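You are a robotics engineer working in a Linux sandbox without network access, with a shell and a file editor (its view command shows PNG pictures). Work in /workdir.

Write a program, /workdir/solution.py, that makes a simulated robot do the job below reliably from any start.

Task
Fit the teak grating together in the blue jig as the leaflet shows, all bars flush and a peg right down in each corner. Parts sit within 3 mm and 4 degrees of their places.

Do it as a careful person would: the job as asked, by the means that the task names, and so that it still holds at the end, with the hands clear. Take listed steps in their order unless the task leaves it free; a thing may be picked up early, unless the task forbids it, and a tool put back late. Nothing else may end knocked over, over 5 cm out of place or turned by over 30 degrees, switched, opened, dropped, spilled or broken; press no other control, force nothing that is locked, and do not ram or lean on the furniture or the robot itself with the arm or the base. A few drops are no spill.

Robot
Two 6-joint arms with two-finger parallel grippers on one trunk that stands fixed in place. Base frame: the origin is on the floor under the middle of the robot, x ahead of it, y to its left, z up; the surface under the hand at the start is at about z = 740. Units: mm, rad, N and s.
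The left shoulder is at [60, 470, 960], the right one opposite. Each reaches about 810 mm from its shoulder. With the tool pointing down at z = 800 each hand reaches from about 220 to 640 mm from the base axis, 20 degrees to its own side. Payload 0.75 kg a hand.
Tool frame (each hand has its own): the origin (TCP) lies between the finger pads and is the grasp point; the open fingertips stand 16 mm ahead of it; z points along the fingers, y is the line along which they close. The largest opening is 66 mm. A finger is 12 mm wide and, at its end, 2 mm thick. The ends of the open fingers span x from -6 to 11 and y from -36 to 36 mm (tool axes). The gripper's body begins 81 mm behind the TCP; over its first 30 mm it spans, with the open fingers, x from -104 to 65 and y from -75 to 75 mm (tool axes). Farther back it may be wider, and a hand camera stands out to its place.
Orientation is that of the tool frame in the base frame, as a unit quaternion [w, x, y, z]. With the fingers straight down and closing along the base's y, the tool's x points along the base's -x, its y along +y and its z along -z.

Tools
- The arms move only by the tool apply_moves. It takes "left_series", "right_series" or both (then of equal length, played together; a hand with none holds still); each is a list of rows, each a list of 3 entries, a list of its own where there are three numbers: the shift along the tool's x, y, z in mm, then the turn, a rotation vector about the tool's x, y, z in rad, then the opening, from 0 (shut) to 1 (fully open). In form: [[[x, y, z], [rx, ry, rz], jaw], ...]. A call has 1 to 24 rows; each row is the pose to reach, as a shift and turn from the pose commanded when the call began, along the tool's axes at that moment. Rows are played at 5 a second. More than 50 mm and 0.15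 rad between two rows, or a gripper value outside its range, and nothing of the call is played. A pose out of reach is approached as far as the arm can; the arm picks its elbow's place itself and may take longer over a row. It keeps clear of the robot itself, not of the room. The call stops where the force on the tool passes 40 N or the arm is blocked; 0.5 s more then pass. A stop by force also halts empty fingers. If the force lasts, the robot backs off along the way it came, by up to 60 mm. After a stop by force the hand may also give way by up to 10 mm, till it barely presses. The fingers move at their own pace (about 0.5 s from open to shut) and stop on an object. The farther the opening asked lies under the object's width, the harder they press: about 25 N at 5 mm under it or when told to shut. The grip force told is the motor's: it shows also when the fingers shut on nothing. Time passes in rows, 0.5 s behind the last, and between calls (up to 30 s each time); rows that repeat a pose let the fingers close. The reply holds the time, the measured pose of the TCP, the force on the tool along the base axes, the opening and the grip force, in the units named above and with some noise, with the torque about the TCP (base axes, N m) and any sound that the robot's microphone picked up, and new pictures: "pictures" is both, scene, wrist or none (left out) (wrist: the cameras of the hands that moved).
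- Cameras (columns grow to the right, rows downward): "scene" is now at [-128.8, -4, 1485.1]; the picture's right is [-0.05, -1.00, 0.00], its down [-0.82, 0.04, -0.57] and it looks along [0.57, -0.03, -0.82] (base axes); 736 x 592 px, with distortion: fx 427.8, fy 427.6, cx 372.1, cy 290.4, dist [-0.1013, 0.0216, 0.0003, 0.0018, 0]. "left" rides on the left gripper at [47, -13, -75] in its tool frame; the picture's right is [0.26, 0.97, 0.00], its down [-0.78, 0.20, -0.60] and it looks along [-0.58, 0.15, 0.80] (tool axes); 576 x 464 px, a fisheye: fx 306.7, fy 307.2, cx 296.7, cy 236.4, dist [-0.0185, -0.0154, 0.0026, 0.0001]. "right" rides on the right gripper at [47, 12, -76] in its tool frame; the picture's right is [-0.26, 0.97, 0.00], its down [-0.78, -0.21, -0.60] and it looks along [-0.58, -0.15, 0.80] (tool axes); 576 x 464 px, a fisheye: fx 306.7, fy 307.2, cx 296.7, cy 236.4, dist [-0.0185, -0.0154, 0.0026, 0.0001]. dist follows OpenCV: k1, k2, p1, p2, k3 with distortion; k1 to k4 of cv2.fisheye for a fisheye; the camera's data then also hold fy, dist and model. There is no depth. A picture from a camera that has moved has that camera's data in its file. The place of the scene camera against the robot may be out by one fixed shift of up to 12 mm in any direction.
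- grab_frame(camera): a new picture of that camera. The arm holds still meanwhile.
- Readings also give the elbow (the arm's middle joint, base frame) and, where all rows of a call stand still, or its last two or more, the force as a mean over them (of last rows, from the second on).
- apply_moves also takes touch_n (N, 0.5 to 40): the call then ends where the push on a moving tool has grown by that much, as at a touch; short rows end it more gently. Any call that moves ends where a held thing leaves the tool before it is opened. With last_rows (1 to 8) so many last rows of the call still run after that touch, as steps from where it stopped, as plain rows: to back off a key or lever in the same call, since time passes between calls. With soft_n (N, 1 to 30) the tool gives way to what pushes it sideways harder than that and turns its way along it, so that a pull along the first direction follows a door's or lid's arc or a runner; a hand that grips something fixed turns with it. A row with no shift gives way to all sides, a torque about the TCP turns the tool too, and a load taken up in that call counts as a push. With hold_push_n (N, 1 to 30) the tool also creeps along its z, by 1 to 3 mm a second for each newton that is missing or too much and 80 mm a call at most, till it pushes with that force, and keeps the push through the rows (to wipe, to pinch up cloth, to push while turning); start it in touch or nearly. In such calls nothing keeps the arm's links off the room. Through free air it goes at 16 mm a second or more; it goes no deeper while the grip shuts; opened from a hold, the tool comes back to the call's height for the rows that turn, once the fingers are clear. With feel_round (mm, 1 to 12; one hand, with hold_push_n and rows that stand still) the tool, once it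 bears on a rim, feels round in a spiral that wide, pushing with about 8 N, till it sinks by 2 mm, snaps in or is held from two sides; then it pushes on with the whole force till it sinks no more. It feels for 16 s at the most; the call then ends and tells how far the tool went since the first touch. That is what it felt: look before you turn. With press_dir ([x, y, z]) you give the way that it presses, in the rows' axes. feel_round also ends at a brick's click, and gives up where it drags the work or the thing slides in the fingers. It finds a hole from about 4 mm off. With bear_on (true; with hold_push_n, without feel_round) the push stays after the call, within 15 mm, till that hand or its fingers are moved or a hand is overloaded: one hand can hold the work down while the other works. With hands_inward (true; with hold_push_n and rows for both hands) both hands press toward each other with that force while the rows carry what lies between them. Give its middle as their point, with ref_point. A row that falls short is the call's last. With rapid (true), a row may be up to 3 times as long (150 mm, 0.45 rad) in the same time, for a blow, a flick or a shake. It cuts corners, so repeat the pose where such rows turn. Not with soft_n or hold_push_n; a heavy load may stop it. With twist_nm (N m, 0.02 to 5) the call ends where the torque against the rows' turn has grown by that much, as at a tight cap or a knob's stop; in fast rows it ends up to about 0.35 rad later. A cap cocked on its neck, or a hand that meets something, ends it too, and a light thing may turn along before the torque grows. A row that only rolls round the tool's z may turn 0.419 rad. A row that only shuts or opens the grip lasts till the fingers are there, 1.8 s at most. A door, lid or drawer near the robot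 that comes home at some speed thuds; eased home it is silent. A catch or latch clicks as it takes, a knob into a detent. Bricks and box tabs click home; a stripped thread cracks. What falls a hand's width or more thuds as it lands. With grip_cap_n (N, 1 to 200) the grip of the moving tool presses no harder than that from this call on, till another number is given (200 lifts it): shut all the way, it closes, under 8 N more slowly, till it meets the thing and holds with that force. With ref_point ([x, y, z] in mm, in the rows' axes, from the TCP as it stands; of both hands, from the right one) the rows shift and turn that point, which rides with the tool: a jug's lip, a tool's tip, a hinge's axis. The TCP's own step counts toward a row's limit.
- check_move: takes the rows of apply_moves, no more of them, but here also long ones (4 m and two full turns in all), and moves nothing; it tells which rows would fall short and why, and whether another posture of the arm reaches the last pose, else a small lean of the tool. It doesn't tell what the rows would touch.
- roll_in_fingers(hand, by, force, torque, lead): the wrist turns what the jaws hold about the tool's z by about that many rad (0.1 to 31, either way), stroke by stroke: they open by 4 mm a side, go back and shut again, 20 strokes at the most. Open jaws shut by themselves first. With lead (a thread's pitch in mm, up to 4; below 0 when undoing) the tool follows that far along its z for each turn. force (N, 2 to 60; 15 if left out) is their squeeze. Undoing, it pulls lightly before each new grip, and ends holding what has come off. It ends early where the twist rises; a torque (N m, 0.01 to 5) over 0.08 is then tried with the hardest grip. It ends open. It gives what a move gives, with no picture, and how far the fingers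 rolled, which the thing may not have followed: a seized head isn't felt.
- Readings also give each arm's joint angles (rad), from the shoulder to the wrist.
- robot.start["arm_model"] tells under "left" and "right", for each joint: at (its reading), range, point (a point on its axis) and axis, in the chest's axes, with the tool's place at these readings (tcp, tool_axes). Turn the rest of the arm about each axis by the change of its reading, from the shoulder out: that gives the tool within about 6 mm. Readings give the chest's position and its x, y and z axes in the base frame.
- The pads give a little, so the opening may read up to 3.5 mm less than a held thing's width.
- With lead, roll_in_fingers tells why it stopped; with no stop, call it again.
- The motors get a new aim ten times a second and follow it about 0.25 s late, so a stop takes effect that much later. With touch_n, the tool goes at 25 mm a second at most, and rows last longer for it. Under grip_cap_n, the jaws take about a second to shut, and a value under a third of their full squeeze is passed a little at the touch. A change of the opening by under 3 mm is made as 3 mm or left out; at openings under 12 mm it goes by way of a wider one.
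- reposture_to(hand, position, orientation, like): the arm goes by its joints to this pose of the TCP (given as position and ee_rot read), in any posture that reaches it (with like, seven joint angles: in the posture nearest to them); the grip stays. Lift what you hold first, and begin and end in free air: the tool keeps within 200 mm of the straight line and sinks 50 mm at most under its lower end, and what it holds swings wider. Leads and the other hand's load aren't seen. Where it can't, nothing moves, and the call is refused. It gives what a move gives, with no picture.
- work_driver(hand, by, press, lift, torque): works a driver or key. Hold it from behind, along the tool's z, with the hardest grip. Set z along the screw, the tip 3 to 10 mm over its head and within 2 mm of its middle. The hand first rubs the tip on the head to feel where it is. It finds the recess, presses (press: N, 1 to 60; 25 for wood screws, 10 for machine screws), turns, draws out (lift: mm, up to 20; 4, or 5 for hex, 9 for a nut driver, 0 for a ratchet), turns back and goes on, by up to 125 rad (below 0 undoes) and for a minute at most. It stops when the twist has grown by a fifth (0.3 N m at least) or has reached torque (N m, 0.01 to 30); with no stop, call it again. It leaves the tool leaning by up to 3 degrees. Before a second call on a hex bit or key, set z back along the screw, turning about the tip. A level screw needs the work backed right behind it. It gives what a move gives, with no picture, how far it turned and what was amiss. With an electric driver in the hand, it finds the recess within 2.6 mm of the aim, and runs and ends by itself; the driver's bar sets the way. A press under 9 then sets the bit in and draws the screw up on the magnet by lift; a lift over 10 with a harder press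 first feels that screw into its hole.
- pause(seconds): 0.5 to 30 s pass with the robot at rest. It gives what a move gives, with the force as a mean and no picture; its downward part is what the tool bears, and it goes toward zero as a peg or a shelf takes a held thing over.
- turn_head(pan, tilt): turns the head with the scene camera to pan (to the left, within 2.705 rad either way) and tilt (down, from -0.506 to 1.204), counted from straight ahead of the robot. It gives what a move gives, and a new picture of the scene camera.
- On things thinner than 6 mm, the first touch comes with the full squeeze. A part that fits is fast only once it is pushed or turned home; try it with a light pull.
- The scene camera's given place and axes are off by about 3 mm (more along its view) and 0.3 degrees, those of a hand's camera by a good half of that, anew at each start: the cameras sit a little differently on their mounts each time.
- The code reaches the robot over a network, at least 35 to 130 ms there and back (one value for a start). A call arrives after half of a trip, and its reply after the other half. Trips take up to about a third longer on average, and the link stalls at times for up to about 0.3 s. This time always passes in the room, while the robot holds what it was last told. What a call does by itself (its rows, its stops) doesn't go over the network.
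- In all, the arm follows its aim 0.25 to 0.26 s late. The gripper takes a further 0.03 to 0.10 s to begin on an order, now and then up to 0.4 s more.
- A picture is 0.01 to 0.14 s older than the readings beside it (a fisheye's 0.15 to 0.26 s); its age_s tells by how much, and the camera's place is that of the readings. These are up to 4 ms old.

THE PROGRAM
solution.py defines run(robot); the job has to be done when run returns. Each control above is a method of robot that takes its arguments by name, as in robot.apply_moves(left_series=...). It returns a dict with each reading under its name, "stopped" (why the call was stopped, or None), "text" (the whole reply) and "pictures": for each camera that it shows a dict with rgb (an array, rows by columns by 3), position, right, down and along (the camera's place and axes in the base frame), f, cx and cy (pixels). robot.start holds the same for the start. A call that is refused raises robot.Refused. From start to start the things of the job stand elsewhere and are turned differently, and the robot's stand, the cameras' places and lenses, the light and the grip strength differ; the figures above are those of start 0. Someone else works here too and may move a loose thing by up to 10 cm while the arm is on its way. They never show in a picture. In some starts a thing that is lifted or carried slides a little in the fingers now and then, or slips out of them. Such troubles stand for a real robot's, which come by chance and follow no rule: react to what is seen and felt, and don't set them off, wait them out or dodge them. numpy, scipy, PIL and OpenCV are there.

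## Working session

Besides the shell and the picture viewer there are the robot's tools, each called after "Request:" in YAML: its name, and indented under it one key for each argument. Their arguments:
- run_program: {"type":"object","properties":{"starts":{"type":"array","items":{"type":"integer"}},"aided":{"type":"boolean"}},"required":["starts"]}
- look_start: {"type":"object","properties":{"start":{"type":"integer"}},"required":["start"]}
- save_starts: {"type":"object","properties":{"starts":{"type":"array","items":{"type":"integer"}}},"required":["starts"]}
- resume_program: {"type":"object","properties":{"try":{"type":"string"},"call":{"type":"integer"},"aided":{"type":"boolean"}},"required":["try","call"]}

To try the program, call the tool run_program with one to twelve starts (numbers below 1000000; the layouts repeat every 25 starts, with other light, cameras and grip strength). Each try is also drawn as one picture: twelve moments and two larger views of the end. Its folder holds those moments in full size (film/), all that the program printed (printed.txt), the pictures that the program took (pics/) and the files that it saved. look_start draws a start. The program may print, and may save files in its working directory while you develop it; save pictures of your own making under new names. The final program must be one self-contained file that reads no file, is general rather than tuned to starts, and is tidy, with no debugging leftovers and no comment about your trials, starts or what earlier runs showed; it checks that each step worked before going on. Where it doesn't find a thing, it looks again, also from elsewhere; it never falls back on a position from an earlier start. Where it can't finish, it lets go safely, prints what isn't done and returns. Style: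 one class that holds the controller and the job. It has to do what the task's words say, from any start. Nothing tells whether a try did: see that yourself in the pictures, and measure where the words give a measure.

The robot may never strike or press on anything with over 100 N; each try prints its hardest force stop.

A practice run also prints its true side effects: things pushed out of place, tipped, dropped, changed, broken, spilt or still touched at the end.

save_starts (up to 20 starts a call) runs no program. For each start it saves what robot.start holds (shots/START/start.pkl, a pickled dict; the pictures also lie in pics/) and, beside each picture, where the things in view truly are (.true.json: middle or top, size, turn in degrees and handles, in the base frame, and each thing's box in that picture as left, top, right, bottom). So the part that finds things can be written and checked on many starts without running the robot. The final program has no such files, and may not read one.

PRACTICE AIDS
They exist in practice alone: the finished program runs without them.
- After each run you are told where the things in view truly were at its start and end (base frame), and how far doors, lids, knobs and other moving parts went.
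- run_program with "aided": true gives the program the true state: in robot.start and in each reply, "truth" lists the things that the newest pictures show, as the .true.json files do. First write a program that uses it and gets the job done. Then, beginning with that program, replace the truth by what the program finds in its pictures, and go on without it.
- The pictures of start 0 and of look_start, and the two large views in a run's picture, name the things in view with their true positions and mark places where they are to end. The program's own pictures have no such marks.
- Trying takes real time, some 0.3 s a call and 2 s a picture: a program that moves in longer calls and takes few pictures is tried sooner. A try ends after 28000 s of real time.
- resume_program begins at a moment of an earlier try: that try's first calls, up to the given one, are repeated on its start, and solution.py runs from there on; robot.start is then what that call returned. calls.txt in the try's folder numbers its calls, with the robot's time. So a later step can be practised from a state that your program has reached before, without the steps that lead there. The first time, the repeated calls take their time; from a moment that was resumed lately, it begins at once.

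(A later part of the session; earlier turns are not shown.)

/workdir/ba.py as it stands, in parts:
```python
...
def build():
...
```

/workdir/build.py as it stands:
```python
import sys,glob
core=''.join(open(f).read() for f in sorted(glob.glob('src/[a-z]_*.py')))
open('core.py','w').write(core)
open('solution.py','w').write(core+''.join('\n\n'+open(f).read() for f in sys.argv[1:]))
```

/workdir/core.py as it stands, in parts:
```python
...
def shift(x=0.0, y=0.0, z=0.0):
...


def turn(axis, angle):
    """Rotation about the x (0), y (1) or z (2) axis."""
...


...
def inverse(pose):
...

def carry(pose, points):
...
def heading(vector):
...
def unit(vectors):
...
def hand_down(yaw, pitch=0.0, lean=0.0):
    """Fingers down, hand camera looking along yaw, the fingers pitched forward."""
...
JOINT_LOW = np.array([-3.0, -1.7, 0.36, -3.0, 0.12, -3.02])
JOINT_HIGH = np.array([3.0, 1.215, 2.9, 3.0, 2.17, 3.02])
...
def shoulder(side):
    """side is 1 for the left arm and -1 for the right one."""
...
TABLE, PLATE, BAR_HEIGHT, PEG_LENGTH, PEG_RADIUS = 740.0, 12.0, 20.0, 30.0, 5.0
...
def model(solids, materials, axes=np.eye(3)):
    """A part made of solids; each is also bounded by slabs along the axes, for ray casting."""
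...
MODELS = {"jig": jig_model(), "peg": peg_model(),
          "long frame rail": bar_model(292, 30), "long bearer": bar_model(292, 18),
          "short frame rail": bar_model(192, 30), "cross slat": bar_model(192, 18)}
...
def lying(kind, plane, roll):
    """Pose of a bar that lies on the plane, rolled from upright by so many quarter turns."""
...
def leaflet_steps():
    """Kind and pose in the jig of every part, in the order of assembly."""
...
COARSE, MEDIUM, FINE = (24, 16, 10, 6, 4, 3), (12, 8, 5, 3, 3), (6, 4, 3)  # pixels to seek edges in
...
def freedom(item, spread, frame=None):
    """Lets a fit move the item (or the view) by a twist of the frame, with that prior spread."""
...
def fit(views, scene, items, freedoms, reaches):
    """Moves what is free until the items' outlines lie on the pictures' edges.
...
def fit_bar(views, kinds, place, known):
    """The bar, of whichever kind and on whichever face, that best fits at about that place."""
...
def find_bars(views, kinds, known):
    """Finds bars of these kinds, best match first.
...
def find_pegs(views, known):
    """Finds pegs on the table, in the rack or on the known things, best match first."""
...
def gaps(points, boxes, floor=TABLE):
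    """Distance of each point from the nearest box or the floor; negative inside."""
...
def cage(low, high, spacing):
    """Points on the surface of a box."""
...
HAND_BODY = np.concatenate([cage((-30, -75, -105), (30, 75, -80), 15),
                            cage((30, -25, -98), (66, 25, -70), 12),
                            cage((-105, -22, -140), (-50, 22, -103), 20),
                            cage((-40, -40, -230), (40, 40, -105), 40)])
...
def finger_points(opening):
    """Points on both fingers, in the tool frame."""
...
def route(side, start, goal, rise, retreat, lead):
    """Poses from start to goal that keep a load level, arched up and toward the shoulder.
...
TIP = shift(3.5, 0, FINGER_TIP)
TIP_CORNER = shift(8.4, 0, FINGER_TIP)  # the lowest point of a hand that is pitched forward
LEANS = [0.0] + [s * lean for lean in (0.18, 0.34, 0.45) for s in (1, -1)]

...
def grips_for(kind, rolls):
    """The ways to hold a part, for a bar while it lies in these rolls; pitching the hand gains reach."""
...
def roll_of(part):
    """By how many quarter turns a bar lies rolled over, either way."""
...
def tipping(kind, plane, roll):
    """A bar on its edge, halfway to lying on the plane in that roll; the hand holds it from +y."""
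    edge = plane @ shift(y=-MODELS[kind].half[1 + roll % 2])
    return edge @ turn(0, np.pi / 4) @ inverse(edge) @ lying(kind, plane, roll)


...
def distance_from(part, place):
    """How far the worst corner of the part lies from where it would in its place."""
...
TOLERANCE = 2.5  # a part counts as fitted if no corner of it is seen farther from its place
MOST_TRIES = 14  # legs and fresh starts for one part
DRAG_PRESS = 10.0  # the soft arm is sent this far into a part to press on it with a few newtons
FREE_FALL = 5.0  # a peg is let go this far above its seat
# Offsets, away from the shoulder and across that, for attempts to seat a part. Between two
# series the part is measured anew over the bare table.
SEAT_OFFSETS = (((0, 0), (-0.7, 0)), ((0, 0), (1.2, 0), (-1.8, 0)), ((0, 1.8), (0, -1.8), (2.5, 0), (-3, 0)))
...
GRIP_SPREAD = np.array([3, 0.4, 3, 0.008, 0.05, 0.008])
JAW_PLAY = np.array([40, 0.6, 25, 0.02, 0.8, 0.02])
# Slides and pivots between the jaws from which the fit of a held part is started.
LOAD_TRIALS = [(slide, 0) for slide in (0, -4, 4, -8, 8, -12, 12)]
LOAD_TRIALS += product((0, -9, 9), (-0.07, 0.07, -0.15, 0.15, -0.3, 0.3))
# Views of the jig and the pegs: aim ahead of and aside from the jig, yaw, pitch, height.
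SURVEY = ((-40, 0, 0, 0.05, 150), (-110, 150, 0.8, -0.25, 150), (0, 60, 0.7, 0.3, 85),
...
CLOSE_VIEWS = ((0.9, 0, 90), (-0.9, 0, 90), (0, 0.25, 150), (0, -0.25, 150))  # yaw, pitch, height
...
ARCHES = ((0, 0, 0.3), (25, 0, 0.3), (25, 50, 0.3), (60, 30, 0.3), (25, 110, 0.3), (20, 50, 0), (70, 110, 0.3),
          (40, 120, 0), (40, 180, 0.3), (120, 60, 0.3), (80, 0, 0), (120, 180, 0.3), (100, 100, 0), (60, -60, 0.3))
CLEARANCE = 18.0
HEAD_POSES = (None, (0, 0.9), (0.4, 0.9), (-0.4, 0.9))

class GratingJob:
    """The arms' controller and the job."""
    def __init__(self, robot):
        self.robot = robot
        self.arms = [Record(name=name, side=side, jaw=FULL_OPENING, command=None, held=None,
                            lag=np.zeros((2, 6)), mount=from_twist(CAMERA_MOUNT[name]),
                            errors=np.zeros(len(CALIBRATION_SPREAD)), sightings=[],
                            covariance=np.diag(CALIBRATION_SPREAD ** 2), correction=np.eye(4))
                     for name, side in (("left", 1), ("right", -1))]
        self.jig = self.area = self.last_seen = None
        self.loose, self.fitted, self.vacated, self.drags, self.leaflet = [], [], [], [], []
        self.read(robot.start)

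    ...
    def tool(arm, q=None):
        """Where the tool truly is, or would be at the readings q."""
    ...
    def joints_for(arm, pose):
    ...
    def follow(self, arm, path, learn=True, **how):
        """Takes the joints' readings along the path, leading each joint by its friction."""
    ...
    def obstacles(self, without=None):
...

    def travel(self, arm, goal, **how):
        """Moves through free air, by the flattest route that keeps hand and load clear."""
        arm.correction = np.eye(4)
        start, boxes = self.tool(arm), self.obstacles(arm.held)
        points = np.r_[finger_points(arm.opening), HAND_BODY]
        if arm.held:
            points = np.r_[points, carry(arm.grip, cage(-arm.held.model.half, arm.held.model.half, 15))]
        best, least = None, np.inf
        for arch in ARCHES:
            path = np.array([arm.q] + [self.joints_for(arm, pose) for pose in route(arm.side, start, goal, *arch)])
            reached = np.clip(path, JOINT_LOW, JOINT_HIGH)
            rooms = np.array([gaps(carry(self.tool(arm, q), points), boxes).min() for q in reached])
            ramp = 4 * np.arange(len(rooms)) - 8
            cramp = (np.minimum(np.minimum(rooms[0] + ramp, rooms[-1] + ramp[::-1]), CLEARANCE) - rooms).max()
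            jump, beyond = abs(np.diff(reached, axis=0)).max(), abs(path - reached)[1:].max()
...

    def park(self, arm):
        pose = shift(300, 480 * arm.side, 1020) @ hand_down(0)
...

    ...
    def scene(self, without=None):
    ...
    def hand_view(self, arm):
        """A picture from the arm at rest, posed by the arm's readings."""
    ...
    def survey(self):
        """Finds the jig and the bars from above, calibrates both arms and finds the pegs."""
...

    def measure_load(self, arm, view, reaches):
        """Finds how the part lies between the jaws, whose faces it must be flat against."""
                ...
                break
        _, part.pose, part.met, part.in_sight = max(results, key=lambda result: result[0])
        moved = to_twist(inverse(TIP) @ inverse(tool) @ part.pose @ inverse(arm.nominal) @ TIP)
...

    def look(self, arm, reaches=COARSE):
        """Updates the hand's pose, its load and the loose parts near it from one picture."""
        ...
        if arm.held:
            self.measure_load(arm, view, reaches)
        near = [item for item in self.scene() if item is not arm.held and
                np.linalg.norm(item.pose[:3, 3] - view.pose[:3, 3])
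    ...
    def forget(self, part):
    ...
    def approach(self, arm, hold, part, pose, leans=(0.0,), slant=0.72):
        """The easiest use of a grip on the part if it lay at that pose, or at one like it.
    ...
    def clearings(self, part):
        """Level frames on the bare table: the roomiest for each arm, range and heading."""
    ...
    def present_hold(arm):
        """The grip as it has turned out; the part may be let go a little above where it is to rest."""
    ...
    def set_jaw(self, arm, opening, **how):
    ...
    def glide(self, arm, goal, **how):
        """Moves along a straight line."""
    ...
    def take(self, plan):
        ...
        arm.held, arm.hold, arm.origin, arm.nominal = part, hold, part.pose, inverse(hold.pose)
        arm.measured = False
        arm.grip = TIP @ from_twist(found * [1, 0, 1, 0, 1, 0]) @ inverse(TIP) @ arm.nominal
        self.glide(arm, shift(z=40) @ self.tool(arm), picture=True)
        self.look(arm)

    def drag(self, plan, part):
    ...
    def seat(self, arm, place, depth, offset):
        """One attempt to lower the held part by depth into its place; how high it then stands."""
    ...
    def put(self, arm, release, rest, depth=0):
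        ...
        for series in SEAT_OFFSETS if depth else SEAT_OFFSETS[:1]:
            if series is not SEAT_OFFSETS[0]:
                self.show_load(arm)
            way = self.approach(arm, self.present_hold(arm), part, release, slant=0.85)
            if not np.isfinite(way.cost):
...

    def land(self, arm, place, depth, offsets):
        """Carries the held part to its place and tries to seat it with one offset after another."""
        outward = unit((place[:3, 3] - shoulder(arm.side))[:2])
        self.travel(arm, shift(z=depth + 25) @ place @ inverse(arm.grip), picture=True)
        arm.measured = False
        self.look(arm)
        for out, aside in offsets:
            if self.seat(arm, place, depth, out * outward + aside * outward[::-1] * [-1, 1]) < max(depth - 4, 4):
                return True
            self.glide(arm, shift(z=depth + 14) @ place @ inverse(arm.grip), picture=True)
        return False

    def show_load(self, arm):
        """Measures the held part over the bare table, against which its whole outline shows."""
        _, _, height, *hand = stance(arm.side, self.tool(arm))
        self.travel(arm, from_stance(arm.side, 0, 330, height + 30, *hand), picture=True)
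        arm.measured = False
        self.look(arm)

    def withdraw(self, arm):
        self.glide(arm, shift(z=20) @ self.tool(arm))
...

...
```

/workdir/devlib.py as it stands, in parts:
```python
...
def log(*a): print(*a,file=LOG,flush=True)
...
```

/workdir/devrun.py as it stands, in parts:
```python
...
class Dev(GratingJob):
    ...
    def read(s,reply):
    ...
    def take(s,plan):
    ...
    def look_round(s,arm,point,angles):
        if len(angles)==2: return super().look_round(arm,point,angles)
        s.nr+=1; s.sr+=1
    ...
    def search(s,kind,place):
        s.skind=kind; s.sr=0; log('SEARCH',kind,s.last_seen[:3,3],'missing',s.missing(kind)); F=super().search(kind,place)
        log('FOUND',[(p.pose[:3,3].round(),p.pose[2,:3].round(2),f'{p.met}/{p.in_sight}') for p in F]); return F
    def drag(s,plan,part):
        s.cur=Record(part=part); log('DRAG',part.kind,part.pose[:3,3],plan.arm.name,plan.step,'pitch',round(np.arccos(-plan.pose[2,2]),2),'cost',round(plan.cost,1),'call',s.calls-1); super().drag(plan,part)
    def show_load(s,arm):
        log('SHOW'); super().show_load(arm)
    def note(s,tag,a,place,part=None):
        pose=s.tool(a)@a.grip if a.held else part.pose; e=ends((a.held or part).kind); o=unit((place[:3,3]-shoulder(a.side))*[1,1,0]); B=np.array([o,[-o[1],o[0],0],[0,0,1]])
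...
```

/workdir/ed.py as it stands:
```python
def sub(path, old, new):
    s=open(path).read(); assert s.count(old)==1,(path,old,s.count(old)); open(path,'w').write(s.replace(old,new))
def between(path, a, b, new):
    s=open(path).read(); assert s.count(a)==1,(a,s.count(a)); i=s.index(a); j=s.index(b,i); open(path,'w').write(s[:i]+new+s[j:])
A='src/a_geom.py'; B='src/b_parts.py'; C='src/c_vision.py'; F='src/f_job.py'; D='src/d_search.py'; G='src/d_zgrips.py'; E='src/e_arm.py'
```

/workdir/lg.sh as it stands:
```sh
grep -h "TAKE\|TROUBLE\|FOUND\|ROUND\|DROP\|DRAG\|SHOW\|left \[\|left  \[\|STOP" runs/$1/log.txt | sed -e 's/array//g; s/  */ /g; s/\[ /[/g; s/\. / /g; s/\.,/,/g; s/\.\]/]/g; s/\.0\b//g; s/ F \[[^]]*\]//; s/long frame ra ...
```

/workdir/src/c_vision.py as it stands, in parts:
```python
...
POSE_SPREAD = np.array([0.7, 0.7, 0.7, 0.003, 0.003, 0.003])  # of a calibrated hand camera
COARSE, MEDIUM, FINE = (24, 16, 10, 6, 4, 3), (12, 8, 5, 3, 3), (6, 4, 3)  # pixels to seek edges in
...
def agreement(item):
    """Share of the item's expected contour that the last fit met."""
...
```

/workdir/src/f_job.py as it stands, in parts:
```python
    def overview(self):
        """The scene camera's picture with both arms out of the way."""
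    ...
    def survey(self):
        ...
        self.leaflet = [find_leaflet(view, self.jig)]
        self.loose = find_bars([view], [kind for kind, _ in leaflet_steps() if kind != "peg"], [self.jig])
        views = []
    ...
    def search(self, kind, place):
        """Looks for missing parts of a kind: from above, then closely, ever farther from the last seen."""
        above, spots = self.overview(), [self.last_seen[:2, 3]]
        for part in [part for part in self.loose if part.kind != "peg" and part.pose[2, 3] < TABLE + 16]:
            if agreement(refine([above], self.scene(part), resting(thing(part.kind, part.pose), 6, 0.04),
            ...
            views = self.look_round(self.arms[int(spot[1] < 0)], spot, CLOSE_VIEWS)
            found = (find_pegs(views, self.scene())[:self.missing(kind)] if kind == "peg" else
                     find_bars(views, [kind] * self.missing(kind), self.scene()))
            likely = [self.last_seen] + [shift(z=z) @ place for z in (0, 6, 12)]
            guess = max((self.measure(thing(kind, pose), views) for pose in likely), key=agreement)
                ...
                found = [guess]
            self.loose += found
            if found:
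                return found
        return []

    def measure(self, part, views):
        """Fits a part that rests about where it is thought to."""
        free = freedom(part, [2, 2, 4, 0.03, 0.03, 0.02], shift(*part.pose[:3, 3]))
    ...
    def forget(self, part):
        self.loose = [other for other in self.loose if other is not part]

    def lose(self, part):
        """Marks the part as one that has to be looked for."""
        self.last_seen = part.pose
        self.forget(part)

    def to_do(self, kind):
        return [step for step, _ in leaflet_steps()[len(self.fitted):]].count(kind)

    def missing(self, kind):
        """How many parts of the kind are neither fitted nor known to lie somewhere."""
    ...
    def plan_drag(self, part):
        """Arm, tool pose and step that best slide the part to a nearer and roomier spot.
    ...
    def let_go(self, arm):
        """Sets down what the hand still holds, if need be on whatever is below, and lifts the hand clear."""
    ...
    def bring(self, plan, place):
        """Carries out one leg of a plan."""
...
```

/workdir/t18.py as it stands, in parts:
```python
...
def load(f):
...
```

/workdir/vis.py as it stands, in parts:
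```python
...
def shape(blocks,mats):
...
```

```bash
cd /workdir && grep -A22 " TIP " runs/029_start58/log.txt | grep "took\|aimed\|lower\|down \| left " | cut -c1-110 | head -24; cat devdrag.py | head -30
```

```text
TAKE 6 cross slat [512.9  78.5 765.8] roll 1 left TIP cost 9.3 at [-39.5  -0.    0.6] pitch 0.05 w 20.0 lean 0
  took opening 18.9 [-0.2  0.1 -0.7 -0.   0.4 -0.5]
    aimed [1.7 0.2 4.8 1.7 0.1 3.7] F [-12.   4.   4.]
    lower [0.9 0.5 1.3 0.9 0.  0.3] F [-1. -1.  5.]
    down  [ 0.9  0.2  1.5  0.9 -0.5  0.6] F [-0. -2.  7.]
    left  [1.1 0.5 2.4 1.1 1.2 0.9] F [15.  0. -4.] 20/528 dist 2.9
TAKE 6 cross slat [626.4 545.3 749. ] roll 1 left TIP cost 6.5 at [-49.5  -0.    0.6] pitch 0.05 w 20.0 lean 0
  took opening 18.9 [-1.2  0.  -1.6 -0.5 -0.6  0.5]
    aimed [ 2.8 -0.9  7.5  2.8 -1.2  5.9] F [-9.  4. -0.]
    lower [ 0.6 -0.1  0.5  0.6 -0.8  0.5] F [-7.  2.  6.]
    down  [ 0.5 -0.6  1.5  0.5 -0.8  0.4] F [-7.  2.  7.]
    left  [-0.8  0.4  1.9 -0.7 -0.5 -0.6] F [13.  0. -4.] 76/528 dist 2.4
TAKE 6 cross slat [627.6 525.8 749. ] roll 1 left TIP cost 6.5 at [-49.5  -0.    0.6] pitch 0.05 w 20.0 lean 0
  took opening 18.9 [-1.7  0.1 -1.3 -0.5 -0.5  0.2]
    aimed [ 2.3 -0.9  7.1  2.3 -0.9  5.3] F [-1.  0. -1.]
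    lower [-0.2 -0.4  0.6 -0.2 -0.4  0.5] F [-9.  3.  9.]
    down  [-0.2 -0.7  1.5 -0.2 -0.8  0.6] F [-8.  2.  8.]
    left  [ 0.6  0.6  0.   0.6  2.1 -0.5] F [14.  1. -3.] 27/527 dist 2.4
TAKE 6 cross slat [624.7 556.7 749. ] roll 1 left TIP cost 6.5 at [-49.5  -0.    0.6] pitch 0.05 w 20.0 lean 0
  took opening 18.9 [ 0.   0.   0.1 -0.6 -0.4 -0.3]
    aimed [ 1.6 -0.1  4.5  1.6 -0.7  3.1] F [-10.   3.   2.]
    lower [ 0.7  0.   1.5  0.7 -0.4  0.5] F [ 1. -2.  5.]
    down  [ 0.7 -0.2  1.7  0.7 -0.6  0.5] F [ 1. -1.  6.]
    left  [ 1.1 -0.9  2.6  1.1 -0.3  0.4] F [14.  1. -3.] 25/528 dist 3.2
class D2(Dev):
    def follow(s,arm,path,**k):
        if len(path)==12 and not k.get('learn',True):
            for i in range(4):
                log('  z',s.tool(arm)@TIP_CORNER[:,3],'F',s.reply[arm.name+'_force'],(1000*(arm.command-arm.q)).round(),arm.q[1].round(3))
                super().follow(arm,path[3*i:3*i+3],picture=True,**k)
            log('  z',s.tool(arm)@TIP_CORNER[:,3],'F',s.reply[arm.name+'_force'],(1000*(arm.command-arm.q)).round())
        else: return super().follow(arm,path,**k)
def run(robot):
    J=D2(robot); J.survey()
    part=sorted([p for p in J.loose if p.kind!='peg'],key=lambda p:-min(np.linalg.norm(p.pose[:2,3]-shoulder(s)[:2]) for s in (1,-1)))[0]
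    for k in range(2):
        plan=J.plan_drag(part); p0=part.pose
        J.drag(plan,part); J.lose(part); F=J.search(part.kind,J.jig.pose@shift(z=200))
        print(part.kind,p0[:2,3].round(),'yaw',round(np.degrees(heading(p0[:,0]))),'pitch',round(np.arccos(-plan.pose[2,2]),2),'step',plan.step[:2].round(),'went',[((f.pose-p0)[:2,3].round(),Rotation.from_matrix(f.pose[:3,:3]).as_euler('ZYX',degrees=True).round()) for f in F]); part=F[0]
```

```bash
cd /workdir && python - <<'EOF'
from ed import *
sub(G,'''    """A bar on its edge, halfway to lying on the plane in that roll; the hand holds it from +y."""
    edge = plane @ shift(y=-MODELS[kind].half[1 + roll % 2])
    return edge @ turn(0, np.pi / 4) @ inverse(edge) @ lying(kind, plane, roll)''',
'''    """A bar on its edge, more than halfway to lying on the plane in that roll; it is held from +y."""
    edge = plane @ shift(y=-MODELS[kind].half[1 + roll % 2])
    return edge @ turn(0, np.pi / 2 - TIPPING_LEAN) @ inverse(edge) @ lying(kind, plane, roll)''')
sub(G,"LEANS = [0.0]","TIPPING_LEAN = 0.92  # as far as the hand's body lets it lean over the table\nLEANS = [0.0]")
EOF
cat > devtip.py <<'EOF'
class D2(Dev):
    def tip(s,arm,part,roll,variant):
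        global TIPPING_LEAN
        TIPPING_LEAN,play,move=variant
        holds=[h for h in grips_for(part.kind,[roll_of(part)]) if h.width!=31.2]
        planes=s.clearings(part); best=None
        for h in holds:
            c=s.approach(arm,h,part,part.pose).cost+h.cost
            if not np.isfinite(c): continue
            for plane,yaw in product(planes,(0,np.pi)):
                plane=plane@turn(2,yaw); rel=tipping(part.kind,plane,roll)
                if roll==-1: pass
                d=c+s.approach(arm,h,part,rel,slant=0.85).cost+np.linalg.norm(plane[:2,3]-part.pose[:2,3])/200
                if not best or d<best[0]: best=d,h,rel,lying(part.kind,plane,roll)
        d,h,rel,rest=best
        s.take(Record(arm=arm,part=part,hold=h,final=False,release=rel,rest=rest,cost=d))
        way=s.approach(arm,s.present_hold(arm),part,rel,slant=0.87)
        s.land(arm,rel@way.like,0,[(0,0)])
        pics=[s.hand_view(arm).rgb]
        arm.held,part.pose,tool=None,rest,s.tool(arm)
        side=unit(tool[:2,1])*-np.sign(tool[2,1])
        s.set_jaw(arm,h.width+play,picture=True); pics.append(s.hand_view(arm).rgb); t1=s.tool(arm)
        s.glide(arm,shift(*8*side,move)@tool,picture=True); pics.append(s.hand_view(arm).rgb); t2=s.tool(arm)
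        s.glide(arm,shift(*30*side,move)@tool,picture=True); pics.append(s.hand_view(arm).rgb)
        s.withdraw(arm)
        s.nt+=1; cv2.imwrite(f'tip{s.nt}.jpg',np.hstack([cv2.rotate(p[...,::-1].astype(np.uint8),cv2.ROTATE_180)[60:,130:450] for p in pics]))
        views=s.look_round(arm,rest[:3,3],CLOSE_VIEWS[:2]); s.forget(part)
        new=fit_bar(views,[part.kind],shift(*rest[:2,3])@turn(2,heading(rest[:2,0])),s.scene())
        if agreement(new)<0.75: new=find_bars(views,[part.kind],s.scene())[0]
        s.loose.append(new)
        print(s.nt,'to',roll,variant,'lean',round(tool[2,1],2),'pitch',round(np.arctan2(tool[2,0],-tool[2,2]),2),'moved',[np.r_[(t-tool)[:2,3]@side,(t-tool)[2,3]].round(1) for t in (t1,t2)],'-> roll',roll_of(new),'off',round((new.pose-rest)[:2,3]@side,1),round(agreement(new),2))
        return new
def run(robot):
    J=D2(robot); J.nt=0; J.survey(); arm=J.arms[1]
    part=min([p for p in J.loose if p.kind==KIND],key=lambda p:abs(np.linalg.norm(p.pose[:2,3]-shoulder(-1)[:2])-480))
    for v in VARIANTS:
        if roll_of(part)==0: part=J.tip(arm,part,-1,(0.85,5,0))
        part=J.tip(arm,part,roll_of(part)-1,v)
KIND='cross slat'
VARIANTS=[(0.785,5,0),(0.92,5,0),(0.92,3,0),(0.92,5,-3),(0.785,3,-3),(0.95,5,0)]
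EOF
python build.py devlib.py devrun.py devtip.py
```

```text
(no output)
```

Request:
run_program:
  starts: [58]

```text
start 58: the program crashed; ended at 112 s after 31 calls; force stops 0; side effects: grating cross on the floor; picture: runs/030_start58/film.png
truly, at the start (base frame, mm): long frame rail middle [505.0, 439.0, 750.0], turned 0.0 degrees; long bearer middle [574.0, 297.0, 750.0], turned -6.0 degrees; long bearer middle [497.0, 518.0, 750.0], turned -177.0 degrees; long frame rail middle [560.0, 384.0, 750.0], turned -1.0 degrees; short frame rail middle [466.0, -255.0, 750.0], turned -89.0 degrees; cross slat middle [397.0, -168.0, 750.0], turned 88.0 degrees; cross slat middle [508.0, -230.0, 750.0], turned -90.0 degrees; cross slat middle [570.0, -289.0, 750.0], turned -88.0 degrees; cross slat middle [735.0, -257.0, 750.0], turned 89.0 degrees; short frame rail middle [642.0, -207.0, 750.0], turned -107.0 degrees; oak peg middle [425.0, 185.0, 755.0], turned -155.0 degrees; oak peg middle [349.0, 181.0, 755.0], turned -148.0 degrees; oak peg middle [338.0, 96.0, 755.0], turned 95.0 degrees; oak peg middle [364.0, -27.0, 755.0], turned 131.0 degrees
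truly, at the end (base frame, mm): long frame rail middle [505.0, 439.0, 750.0], turned 0.0 degrees; long bearer middle [574.0, 297.0, 750.0], turned -6.0 degrees; long bearer middle [497.0, 518.0, 750.0], turned -177.0 degrees; long frame rail middle [560.0, 384.0, 750.0], turned -1.0 degrees; short frame rail middle [466.0, -255.0, 750.0], turned -89.0 degrees; cross slat middle [399.0, -167.0, 750.0], turned 87.0 degrees; cross slat middle [326.0, -171.0, 748.0], turned 116.0 degrees; cross slat middle [570.0, -289.0, 750.0], turned -88.0 degrees; cross slat middle [735.0, -257.0, 750.0], turned 89.0 degrees; short frame rail middle [642.0, -207.0, 750.0], turned -107.0 degrees; oak peg middle [425.0, 185.0, 755.0], turned -155.0 degrees; oak peg middle [349.0, 181.0, 755.0], turned -148.0 degrees; oak peg middle [338.0, 96.0, 755.0], turned 95.0 degrees; oak peg middle [364.0, -27.0, 755.0], turned 131.0 degrees
Traceback (most recent call last):
  File "solution.py", line 1809, in run
    if roll_of(part)==0: part=J.tip(arm,part,-1,(0.85,5,0))
                              ~~~~~^^^^^^^^^^^^^^^^^^^^^^^^
  File "solution.py", line 1790, in tip
    s.land(arm,rel@way.like,0,[(0,0)])
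    ~~~~~~^^^^^^^^^^^^^^^^^^^^^^^^^^^^
  File "solution.py", line 1572, in land
    self.travel(arm, shift(z=depth + 25) @ place @ inverse(arm.grip), picture=True)
    ~~~~~~~~~~~^^^^^^^^^^^^^^^^^^^^^^^^^^^^^^^^^^^^^^^^^^^^^^^^^^^^^^^^^^^^^^^^^^^^
  File "solution.py", line 1048, in travel
    if not self.follow(arm, best, **how):
           ~~~~~~~~~~~^^^^^^^^^^^^^^^^^^
  File "solution.py", line 1017, in follow
    done = self.play(arm, commands, **how)
  File "solution.py", line 1002, in play
    raise RuntimeError("it slipped out of the fingers")
RuntimeError: it slipped out of the fingers
```

```bash
cd /workdir && cat runs/030_start58/log.txt | cut -c1-150 | tail -8; python mont.py v/m1.jpg 2 0.9 0 runs/030_start58/film/10*.png runs/030_start58/film/11*.png; python - <<'EOF'
import json
d=json.load(open('shots/0/pics/000_scene.true.json')); 
print([ (t['name']) for t in (d if isinstance(d,list) else d.get('things',d))][:30])
EOF
```

```text
TAKE 0 cross slat [ 507.1 -229.7  750. ] roll 0 right TIP cost 4.4 at [-49.5   0.    0.6] pitch 0.05 w 18.0 lean 0.0 call 18 t68
      l001 t80 cam [-1.1 -0.9  0.5 -0.3  0.1  0. ] jig 532/534 part 335/348 
      l002 t82 cam [ 0.1 -0.1 -0.4 -0.1 -0.   0. ] jig 532/534 part 430/437 
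      aim 1.5 [3.6 0.4 0.4] h 9.9
      l003 t90 cam [-0.1  0.1  0.8  0.1  0.  -0. ] jig 532/534 part 433/457 [-0.2  0.1 -1.6  0.8  0.4 -0. ]
  took opening 17.0 [ 0.1  0.1 -1.8  0.8  0.3 -0. ]
   !!STOP stopped in row 15 (right hand): the arm was blocked; the commanded pos 110.7 call 29
['long frame rail', 'long bearer', 'long bearer', 'long frame rail', 'short frame rail', 'cross slat', 'cross slat', 'cross slat', 'cross slat', 'short frame rail', 'oak peg', 'oak peg', 'oak peg', 'oak peg']
```

View /workdir/v/m1.jpg

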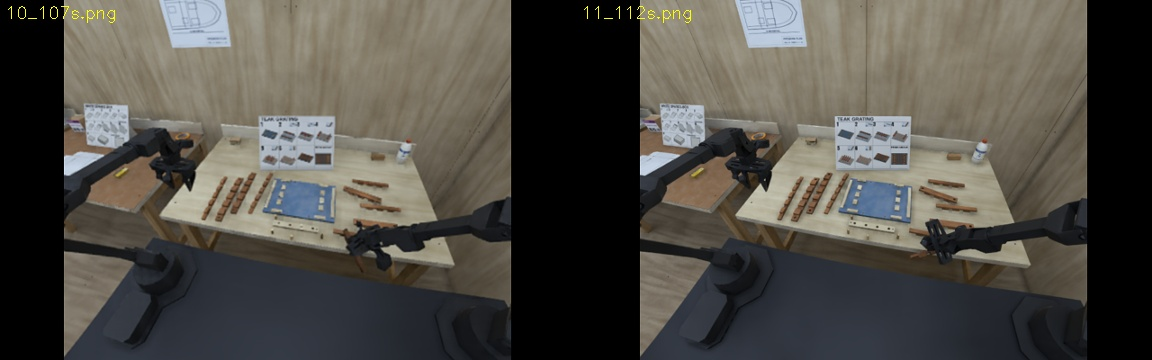

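```bash
cd /workdir && tail -5 runs/030_start58/calls.txt | cut -c1-400; ls runs/030_start58/film; python - <<'EOF'
import cv2,glob,numpy as np
fs=sorted(glob.glob('/workdir/runs/030_start58/film/*.png'))[-4:]
ims=[cv2.imread(f) for f in fs]; print(ims[0].shape)
h,w=ims[0].shape[:2]
cv2.imwrite('/workdir/v/m1.jpg',np.hstack([cv2.resize(i[int(h*.4):int(h*.9),int(w*.55):],None,fx=1.8,fy=1.8) for i in ims]))
EOF
```

```text
27 96.5 s apply_moves
28 101.9 s apply_moves
29 107.3 s apply_moves
30 110.7 s apply_moves
31 111.5 s reposture_to
00_0s.png
01_9s.png
02_15s.png
03_23s.png
04_38s.png
05_43s.png
06_58s.png
07_67s.png
08_85s.png
09_97s.png
10_107s.png
11_112s.png
(400, 640, 3)
```

View /workdir/v/m1.jpg

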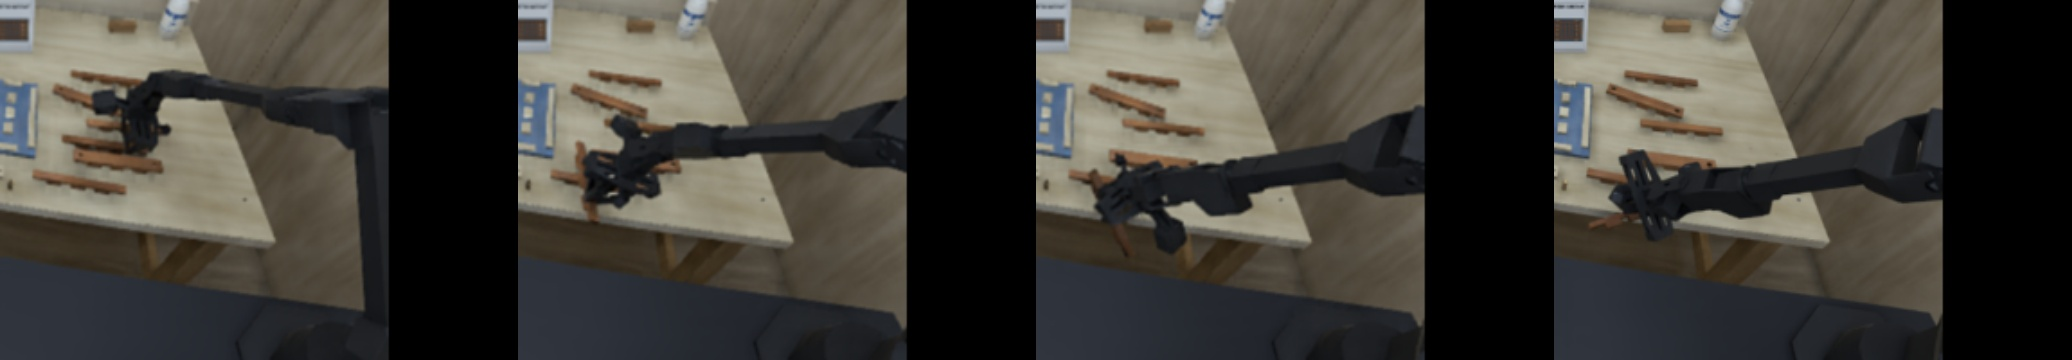

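```bash
cd /workdir && python - <<'EOF'
from ed import *
between(E,"    def travel(self, arm, goal, **how):","    def park(self, arm):",'''    def ways(self, arm, goal):
        """Joint paths to the goal: arches that keep a load level, then some turned joint by joint."""
        start = self.tool(arm)
        for arch in ARCHES:
            yield [self.joints_for(arm, pose) for pose in route(arm.side, start, goal, *arch)]
        for rise in (60, 120, 200):
            yield [self.joints_for(arm, pose) for pose in (shift(z=rise) @ start, shift(z=rise) @ goal, goal)]

    def travel(self, arm, goal, **how):
        """Moves through free air by the first way that keeps clear, with any load over the table."""
        arm.correction = np.eye(4)
        points, boxes = np.r_[finger_points(arm.opening), HAND_BODY], self.obstacles(arm.held)
        if arm.held:
            points = np.r_[points, carry(arm.grip, cage(-arm.held.model.half, arm.held.model.half, 15))]
        best, least = None, np.inf
        for way in self.ways(arm, goal):
            corners = np.r_[[arm.q], np.clip(way, JOINT_LOW, JOINT_HIGH)]
            path = np.concatenate([[arm.q]] + [np.linspace(a, b, int((abs(b - a) / JOINT_STEP).max()) + 2)[1:]
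                                               for a, b in zip(corners, corners[1:])])
            tools = np.array([self.tool(arm, q) for q in path])
            rooms = np.array([gaps(carry(tool, points), boxes).min() for tool in tools])
            wanted = np.min([rooms[end] - 2 + np.linalg.norm((tools - tools[end])[:, :2, 3], axis=1) / 4
                             for end in (0, -1)], axis=0)
            fault = max((np.minimum(wanted, CLEARANCE) - rooms).max(), 0)
            fault += 100 * max(abs(corners[1:] - way).max() - 0.02, 0) + 60 * max(0.3 - path[:, 4].min(), 0)
            fault += 3 * max(abs(np.diff(corners, axis=0)).max() - 0.5, 0)
            if arm.held:
                middles = (tools @ arm.grip)[:, :2, 3]
                fault += abs(middles - np.clip(middles, *self.area)).max() / 4
            if fault < least and rooms.min() > min(rooms[0], rooms[-1], 8) - 2:
                best, least = path[1:], fault
            if least == 0:
                break
        if best is None:
            raise RuntimeError("there is no free way for the arm")
        arm.lag[:] = 0
        if not self.follow(arm, best, **how):
            raise RuntimeError("the arm was stopped on its way")

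''')
sub(E,"CLEARANCE = 18.0\n","""CLEARANCE, HOVER = 18.0, 25.0  # the room wanted on the way, and above where a part is set down
JOINT_STEP = np.array([0.1, 0.12, 0.16, 0.25, 0.2, 0.25])  # between the poses at which a route is checked
""")
sub(E,'''# Slides and pivots between the jaws from which the fit of a held part is started.
LOAD_TRIALS = [(slide, 0) for slide in (0, -4, 4, -8, 8, -12, 12)]
LOAD_TRIALS += product((0, -9, 9), (-0.07, 0.07, -0.15, 0.15, -0.3, 0.3))
''','''# Slides and pivots between the jaws from which the fit of a held part is started.
SLIDES, PIVOTS = (0, -4, 4, -8, 8, -12, 12), (-0.07, 0.07, -0.15, 0.15, -0.3, 0.3)
''')
between(F,"    def measure_load(","        _, part.pose, part.met",'''    def measure_load(self, arm, view, reaches, sliding):
        """Finds how the part lies between the jaws, whose faces it must be flat against.

        Its slide shows only against a ground of another colour; else that is left as it was.
        """
        part, tool, results = arm.held, self.tool(arm), []
        frame = tool @ TIP @ turn(1, np.arctan2(tool[2, 0], -tool[2, 2]) * -1)
        slides = SLIDES if sliding else (0,)
        for slide, pivot in [*product(slides, [0]), *product(slides[:1] + slides[3:5], PIVOTS)]:
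            part.pose = frame @ shift(x=slide) @ turn(1, pivot) @ inverse(frame) @ tool @ arm.grip
            spread = GRIP_SPREAD * (0.25 if arm.measured and not results and not sliding else 1)
            spread[0] = spread[0] if sliding else 0.1
            fit([view], self.scene(), [part], [freedom(part, spread, frame)],
                COARSE if pivot else MEDIUM if slide else reaches)
            results.append((agreement(part) - 0.015 * bool(slide) - 0.08 * bool(pivot),
                            part.pose, part.met, part.in_sight))
            good = len(results) >= len(slides) and max(result[0] for result in results) > 0.7
            if good or part.in_sight < 12 and len(results) == 1:
                break
''')
sub(F,"    def look(self, arm, reaches=COARSE):","    def look(self, arm, reaches=COARSE, sliding=False):")
sub(F,"            self.measure_load(arm, view, reaches)\n","            self.measure_load(arm, view, reaches, sliding)\n")
sub(F,"""        self.glide(arm, shift(z=40) @ self.tool(arm), picture=True)
        self.look(arm)
""","""        self.glide(arm, shift(z=40) @ self.tool(arm), picture=True)
        self.look(arm, sliding=arm.origin[2, 3] < TABLE + 20)
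""")
sub(F,"        arm.measured = False\n        arm.grip = TIP","        arm.measured = False\n        arm.grip = TIP")
sub(F,"""            if series is not SEAT_OFFSETS[0]:
                self.show_load(arm)
""","")
between(F,"    def land(self","    def withdraw(",'''    def land(self, arm, place, depth, offsets):
        """Carries the held part to its place and tries to seat it with one offset after another."""
        outward, above = unit((place[:3, 3] - shoulder(arm.side))[:2]), shift(z=depth + HOVER) @ place
        over_teak = arm.held.kind != "peg" and place[2, 3] > TABLE + 20
        self.travel(arm, shift(*80 * over_teak * self.jig.pose[:3, 1]) @ above @ inverse(arm.grip), picture=True)
        self.look(arm, sliding=True)
        if over_teak:
            self.travel(arm, above @ inverse(arm.grip), picture=True)
            self.look(arm)
        for out, aside in offsets:
            height = self.seat(arm, place, depth, out * outward + aside * outward[::-1] * [-1, 1])
            if height < (depth - 4 if depth else 8):
                return True
            self.glide(arm, above @ inverse(arm.grip), picture=True)
        return False

''')
sub(E,"""Between two
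# series the part is measured anew over the bare table.""","""Before each
# series the part is measured anew in front of the jig.""")
sub('devrun.py',"""    def show_load(s,arm):
        log('SHOW'); super().show_load(arm)
""","""    def land(s,arm,place,depth,offsets):
        if offsets is not SEAT_OFFSETS[0]: log('SHOW')
        return super().land(arm,place,depth,offsets)
""")
EOF
python - <<'EOF'
import sys; sys.path.insert(0,'/workdir')
import subprocess; subprocess.run('cd /workdir && python build.py',shell=True)
from core import *
for pitch,lean in ((0.5,0),(-0.7,0),(0.4,0.9),(1.57,0)):
    tool=hand_down(0.3,pitch,lean)
    f=tool@turn(1,np.arctan2(tool[2,0],-tool[2,2])*-1); g=tool@turn(1,np.arctan2(tool[2,0],-tool[2,2]))
    print(f[2,0].round(3),g[2,0].round(3))
EOF
sed -n '/    def install/,$p' src/f_job.py | head -5
```

```text
0.0 -0.841
0.0 0.985
-0.0 -0.446
0.0 -0.002
    def install(self, kind, place):
        """Fits a part of the kind into that place; False if that could not be done."""
        parts, lost = [], False
        for _ in range(MOST_TRIES):
            part = None
```

```bash
cd /workdir && python - <<'EOF'
from ed import *
sub(F,"turn(1, np.arctan2(tool[2, 0], -tool[2, 2]) * -1)","turn(1, np.arctan2(-tool[2, 0], -tool[2, 2]))")
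s=open(F).read()
i=s.index("    def install(self, kind, place):")
s=s[:i]+'''    def inspect(self):
        """Looks the fitted parts over from both sides; those that have left their places are lost."""
        views = [view for arm in self.arms
                 for view in self.look_round(arm, self.jig.pose[:2, 3] + [0, 50 * arm.side], CLOSE_VIEWS[2:3])]
        if views:
            fit(views, self.scene(), [self.jig] + self.fitted, [freedom(view, POSE_SPREAD) for view in views], FINE)
            for part in [part for part in self.fitted if part.met < 0.45 * part.in_sight - 15]:
                print(f"{part.kind}: it has left its place")
                self.lose(part)

    def install(self, kind, place):
        """Works toward a part of the kind in that place; False if there is no way to go on."""
        parts = [part for part in self.loose if part.kind == kind]
        if self.missing(kind) and (kind in self.last_seen or not parts):
            fitted, found = len(self.fitted), self.search(kind, place)
            parts = found or [part for part in self.loose if part.kind == kind]
            if not parts:
                print(f"{kind}: nowhere to be found")
                return False
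            if found and self.fitted and distance_from(found[0], place) > TOLERANCE:
                self.inspect()
                if len(self.fitted) < fitted:
                    return True
        self.part = min(parts, key=lambda part: distance_from(part, place))
        for _ in range(MOST_LEGS):
            if distance_from(self.part, place) <= TOLERANCE:
                self.forget(self.part)
                self.part.pose = place
                self.fitted.append(self.part)
                self.part = None
                if not self.to_do(kind):
                    self.inspect()
                break
            plan = min((self.plan(part, place) for part in parts), key=lambda option: option.cost)
            self.part, parts = plan.part, [plan.part]
            if np.isfinite(plan.cost):
                self.bring(plan, place)
            elif np.isfinite((plan := self.plan_drag(self.part)).cost):
                self.drag(plan, self.part)
                raise RuntimeError("no grip could take it, so it was slid aside")
            else:
                print(f"{kind}: out of reach")
                return False
        return True

    def open_steps(self):
        return [(kind, place) for kind, place in self.steps if not any(part.pose is place for part in self.fitted)]

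    def assemble(self):
        """Takes the first open step again and again, and starts it afresh after any trouble."""
        for _ in range(len(self.steps) + MOST_TROUBLES):
            if not self.open_steps():
                return
            kind, place = self.open_steps()[0]
            try:
                for arm in self.arms:
                    self.let_go(arm)
                if not self.install(kind, place):
                    return
            except (RuntimeError, self.robot.Refused) as trouble:
                print(f"{kind}: {trouble}")
                if self.part and not any(arm.held for arm in self.arms):
                    self.lose(self.part)
            self.part = None

    def run(self):
        try:
            self.survey()
            self.steps = [(kind, self.jig.pose @ place) for kind, place in self.steps]
            self.assemble()
            for arm in self.arms:
                self.let_go(arm)
            for arm in self.arms:
                self.park(arm)
        except (RuntimeError, self.robot.Refused) as trouble:
            print(f"Stopped: {trouble}")
        undone = [kind for kind, _ in self.open_steps()]
        print("Not fitted: " + ", ".join(undone) if undone else "The grating is together.")


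def run(robot):
    GratingJob(robot).run()
'''
open(F,'w').write(s)
sub(E,"MOST_TRIES = 14  # legs and fresh starts for one part\n","MOST_LEGS, MOST_TROUBLES = 6, 30\n")
sub(E,"        self.jig = self.area = self.last_seen = None\n","        self.jig = self.area = self.part = None\n        self.steps, self.last_seen = leaflet_steps(), {}\n")
sub(F,'''        self.loose = [other for other in self.loose if other is not part]
''','''        for parts in (self.loose, self.fitted):
            parts[:] = [other for other in parts if other is not part]
''')
sub(F,"        self.last_seen = part.pose\n","        self.last_seen[part.kind] = part.pose\n")
sub(F,"        return [step for step, _ in leaflet_steps()[len(self.fitted):]].count(kind)\n","        return [step for step, _ in self.open_steps()].count(kind)\n")
sub(F,"""        above, spots = self.overview(), [self.last_seen[:2, 3]]
""","""        above, last_seen = self.overview(), self.last_seen.get(kind, shift(-170) @ self.jig.pose)
        spots = [last_seen[:2, 3]]
""")
sub(F,"            likely = [self.last_seen] +","            likely = [last_seen] +")
sub(F,"""            self.loose += found
            if found:
                return found
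        return []
""","""            if found:
                break
        self.loose += found
        self.last_seen.pop(kind, None)
        return found
""")
sub(F,"[kind for kind, _ in leaflet_steps() if kind != \"peg\"]","[kind for kind, _ in self.steps if kind != \"peg\"]")
sub(F,"""(find_pegs(views, self.scene())[:self.missing(kind)] if kind == "peg" else
                     find_bars(views, [kind] * self.missing(kind), self.scene()))""","""(find_bars(views, [kind] * self.missing(kind), self.scene()) if kind != "peg" else
                     [peg for peg in find_pegs(views, self.scene()) if peg.met > 24][:self.missing(kind)])""")
sub('devrun.py',"s.last_seen[:3,3]","s.last_seen.get(kind,np.eye(4))[:3,3]")
sub('devrun.py',"if len(angles)==2: return","if len(angles)<=2: return")
sub('devrun.py',"    def drag(s,","""    def inspect(s):
        F=list(s.fitted); super().inspect(); log('INSPECT',' '.join(f'{p.met}/{p.in_sight}' for p in F))
    def drag(s,""")
sub('lg.sh','DROP\\|','DROP\\|INSPECT\\|')
EOF
python build.py devlib.py devrun.py devtip.py; cat t27.py; sed -n '/    def search/,/    def measure(/p' src/f_job.py
```

```text
from t18 import *
import re,glob,time,multiprocessing as mp
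np.set_printoptions(linewidth=200,suppress=True,precision=1)
cv2.setNumThreads(1)
def truth(f):
    n=re.findall(r'round(\d+)',f)[0]
    for l in open(f.rsplit('/',1)[0]+'/log.txt'):
        if l.startswith(f'ROUND {n} '): return eval(l[l.index('] [')+2:])
def one(f):
    V,K,kind=load(f); t=time.time(); T=truth(f)
    F=find_pegs(V,K) if kind=='peg' else find_bars(V,[kind],K)
    T=[x for x in T if not any(np.linalg.norm(k.pose[:3,3]-x[0])<15 and k.kind==kind for k in K)]
    out=[]
    for b in F:
        m=min(T,key=lambda x:np.linalg.norm(b.pose[:3,3]-x[0]),default=None); tilt=np.degrees(np.arccos(np.clip(b.pose[2,2],-1,1)))
        if kind=='peg': tilt=min(tilt,180-tilt)
        d=b.pose[:3,3]-m[0] if m else np.full(3,99)
        ok=m and np.linalg.norm(d[:2])<14 and abs(d[2])<3 and abs(tilt-m[2])<12
        out.append(f"{'ok' if ok else 'BAD '+str(d.round())+f' tilt {tilt:.0f}'} {agreement(b):.2f}/{b.in_sight}")
    return f"{f[9:-4].replace('start','').replace('round','')} {''.join(w[0] for w in kind.split())} z/tilt {[(x[0][2],x[2]) for x in T]} {out} {time.time()-t:.0f}s"
if __name__=='__main__':
    fs=sys.argv[1:] or sorted(glob.glob('runs/026*/round*.pkl'),key=lambda f:(f[:16],len(f),f))
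    with mp.Pool(2) as p:
        for r in p.imap(one,fs): print(r.replace("'",""),flush=True)
    def search(self, kind, place):
        """Looks for missing parts of a kind: from above, then closely, ever farther from the last seen."""
        above, last_seen = self.overview(), self.last_seen.get(kind, shift(-170) @ self.jig.pose)
        spots = [last_seen[:2, 3]]
        for part in [part for part in self.loose if part.kind != "peg" and part.pose[2, 3] < TABLE + 16]:
            if agreement(refine([above], self.scene(part), resting(thing(part.kind, part.pose), 6, 0.04),
                                (4, 3, 3))) < 0.3:
                self.forget(part)
        if kind != "peg":
            bars = find_bars([above], [kind] * self.missing(kind), self.scene())
            spots = [bar.pose[:2, 3] for bar in bars] + spots
        raster = product(*(np.linspace(low, high, int((high - low) / 170) + 2) for low, high in zip(*self.area)))
        for spot in spots + sorted(raster, key=lambda point: np.linalg.norm(point - spots[-1])):
            views = self.look_round(self.arms[int(spot[1] < 0)], spot, CLOSE_VIEWS)
            found = (find_bars(views, [kind] * self.missing(kind), self.scene()) if kind != "peg" else
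                     [peg for peg in find_pegs(views, self.scene()) if peg.met > 24][:self.missing(kind)])
            likely = [last_seen] + [shift(z=z) @ place for z in (0, 6, 12)]
            guess = max((self.measure(thing(kind, pose), views) for pose in likely), key=agreement)
            if convincing(guess) and agreement(guess) > max(map(agreement, found), default=0):
                found = [guess]
            if found:
                break
        self.loose += found
        self.last_seen.pop(kind, None)
        return found

    def measure(self, part, views):
```

```bash
cd /workdir && python - <<'EOF'
from ed import *
sub(F,"""                self.part = None
                if not self.to_do(kind):
                    self.inspect()
                break
""","""                break
""")
between(F,"    def assemble(self):","    def run(self):",'''    def assemble(self):
        """Takes the first open step, afresh after any trouble; each finished stage is inspected."""
        inspected = set()
        for _ in range(len(self.steps) + MOST_TROUBLES):
            self.part = None
            try:
                for arm in self.arms:
                    self.let_go(arm)
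                finished = {part.kind for part in self.fitted if not self.to_do(part.kind)}
                if finished - inspected:
                    self.inspect()
                    inspected |= finished
                if not self.open_steps() or not self.install(*self.open_steps()[0]):
                    return
            except (RuntimeError, self.robot.Refused) as trouble:
                print(f"Part {len(self.fitted) + 1}: {trouble}")
                if self.part and not any(arm.held for arm in self.arms):
                    self.lose(self.part)

''')
sub('devtip.py',"        s.take(Record(","        log('TARGET',rel[:3,3],s.joints_for(arm,rel@s.approach(arm,h,part,rel,slant=0.85).tool).round(2).tolist())\n        s.take(Record(")
EOF
python build.py devlib.py devrun.py devtip.py
```

```text
(no output)
```

Request:
run_program:
  starts: [58]

```text
start 58: the program crashed; ended at 193 s after 68 calls; force stops 0; side effects: none; picture: runs/031_start58/film.png
truly, at the start (base frame, mm): long frame rail middle [505.0, 439.0, 750.0], turned 0.0 degrees; long bearer middle [574.0, 297.0, 750.0], turned -6.0 degrees; long bearer middle [497.0, 518.0, 750.0], turned -177.0 degrees; long frame rail middle [560.0, 384.0, 750.0], turned -1.0 degrees; short frame rail middle [466.0, -255.0, 750.0], turned -89.0 degrees; cross slat middle [397.0, -168.0, 750.0], turned 88.0 degrees; cross slat middle [508.0, -230.0, 750.0], turned -90.0 degrees; cross slat middle [570.0, -289.0, 750.0], turned -88.0 degrees; cross slat middle [735.0, -257.0, 750.0], turned 89.0 degrees; short frame rail middle [642.0, -207.0, 750.0], turned -107.0 degrees; oak peg middle [425.0, 185.0, 755.0], turned -155.0 degrees; oak peg middle [349.0, 181.0, 755.0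], turned -148.0 degrees; oak peg middle [338.0, 96.0, 755.0], turned 95.0 degrees; oak peg middle [364.0, -27.0, 755.0], turned 131.0 degrees
truly, at the end (base frame, mm): long frame rail middle [505.0, 439.0, 750.0], turned 0.0 degrees; long bearer middle [574.0, 297.0, 750.0], turned -6.0 degrees; long bearer middle [497.0, 518.0, 750.0], turned -177.0 degrees; long frame rail middle [560.0, 384.0, 750.0], turned -1.0 degrees; short frame rail middle [466.0, -255.0, 750.0], turned -89.0 degrees; cross slat middle [397.0, -168.0, 750.0], turned 88.0 degrees; cross slat middle [359.0, -234.0, 749.0], turned -92.0 degrees; cross slat middle [570.0, -289.0, 750.0], turned -88.0 degrees; cross slat middle [735.0, -257.0, 750.0], turned 89.0 degrees; short frame rail middle [642.0, -207.0, 750.0], turned -107.0 degrees; oak peg middle [425.0, 185.0, 755.0], turned -155.0 degrees; oak peg middle [349.0, 181.0, 755.0], turned -148.0 degrees; oak peg middle [338.0, 96.0, 755.0], turned 95.0 degrees; oak peg middle [364.0, -27.0, 755.0], turned 131.0 degrees
1 to -1 (0.85, 5, 0) lean 0.76 pitch -0.06 moved [array([ 0.3, -0.2]), array([ 8. , -0.5])] -> roll 1 off -7.2 0.97
2 to 0 (0.785, 5, 0) lean 0.72 pitch -0.05 moved [array([-0.4,  0.4]), array([ 8., -1.])] -> roll 1 off -18.2 0.96
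Traceback (most recent call last):
  File "solution.py", line 1855, in run
    part=J.tip(arm,part,roll_of(part)-1,v)
  File "solution.py", line 1832, in tip
    log('TARGET',rel[:3,3],s.joints_for(arm,rel@s.approach(arm,h,part,rel,slant=0.85).tool).round(2).tolist())
                                                ^^^^^^^^^^^^^^^^^^^^^^^^^^^^^^^^^^^^^^^^^^
AttributeError: 'types.SimpleNamespace' object has no attribute 'tool'
```

```bash
cd /workdir && python mont.py v/m1.jpg 1 1.1 0 runs/031_start58/tip1.jpg runs/031_start58/tip2.jpg
```

```text
(no output)
```

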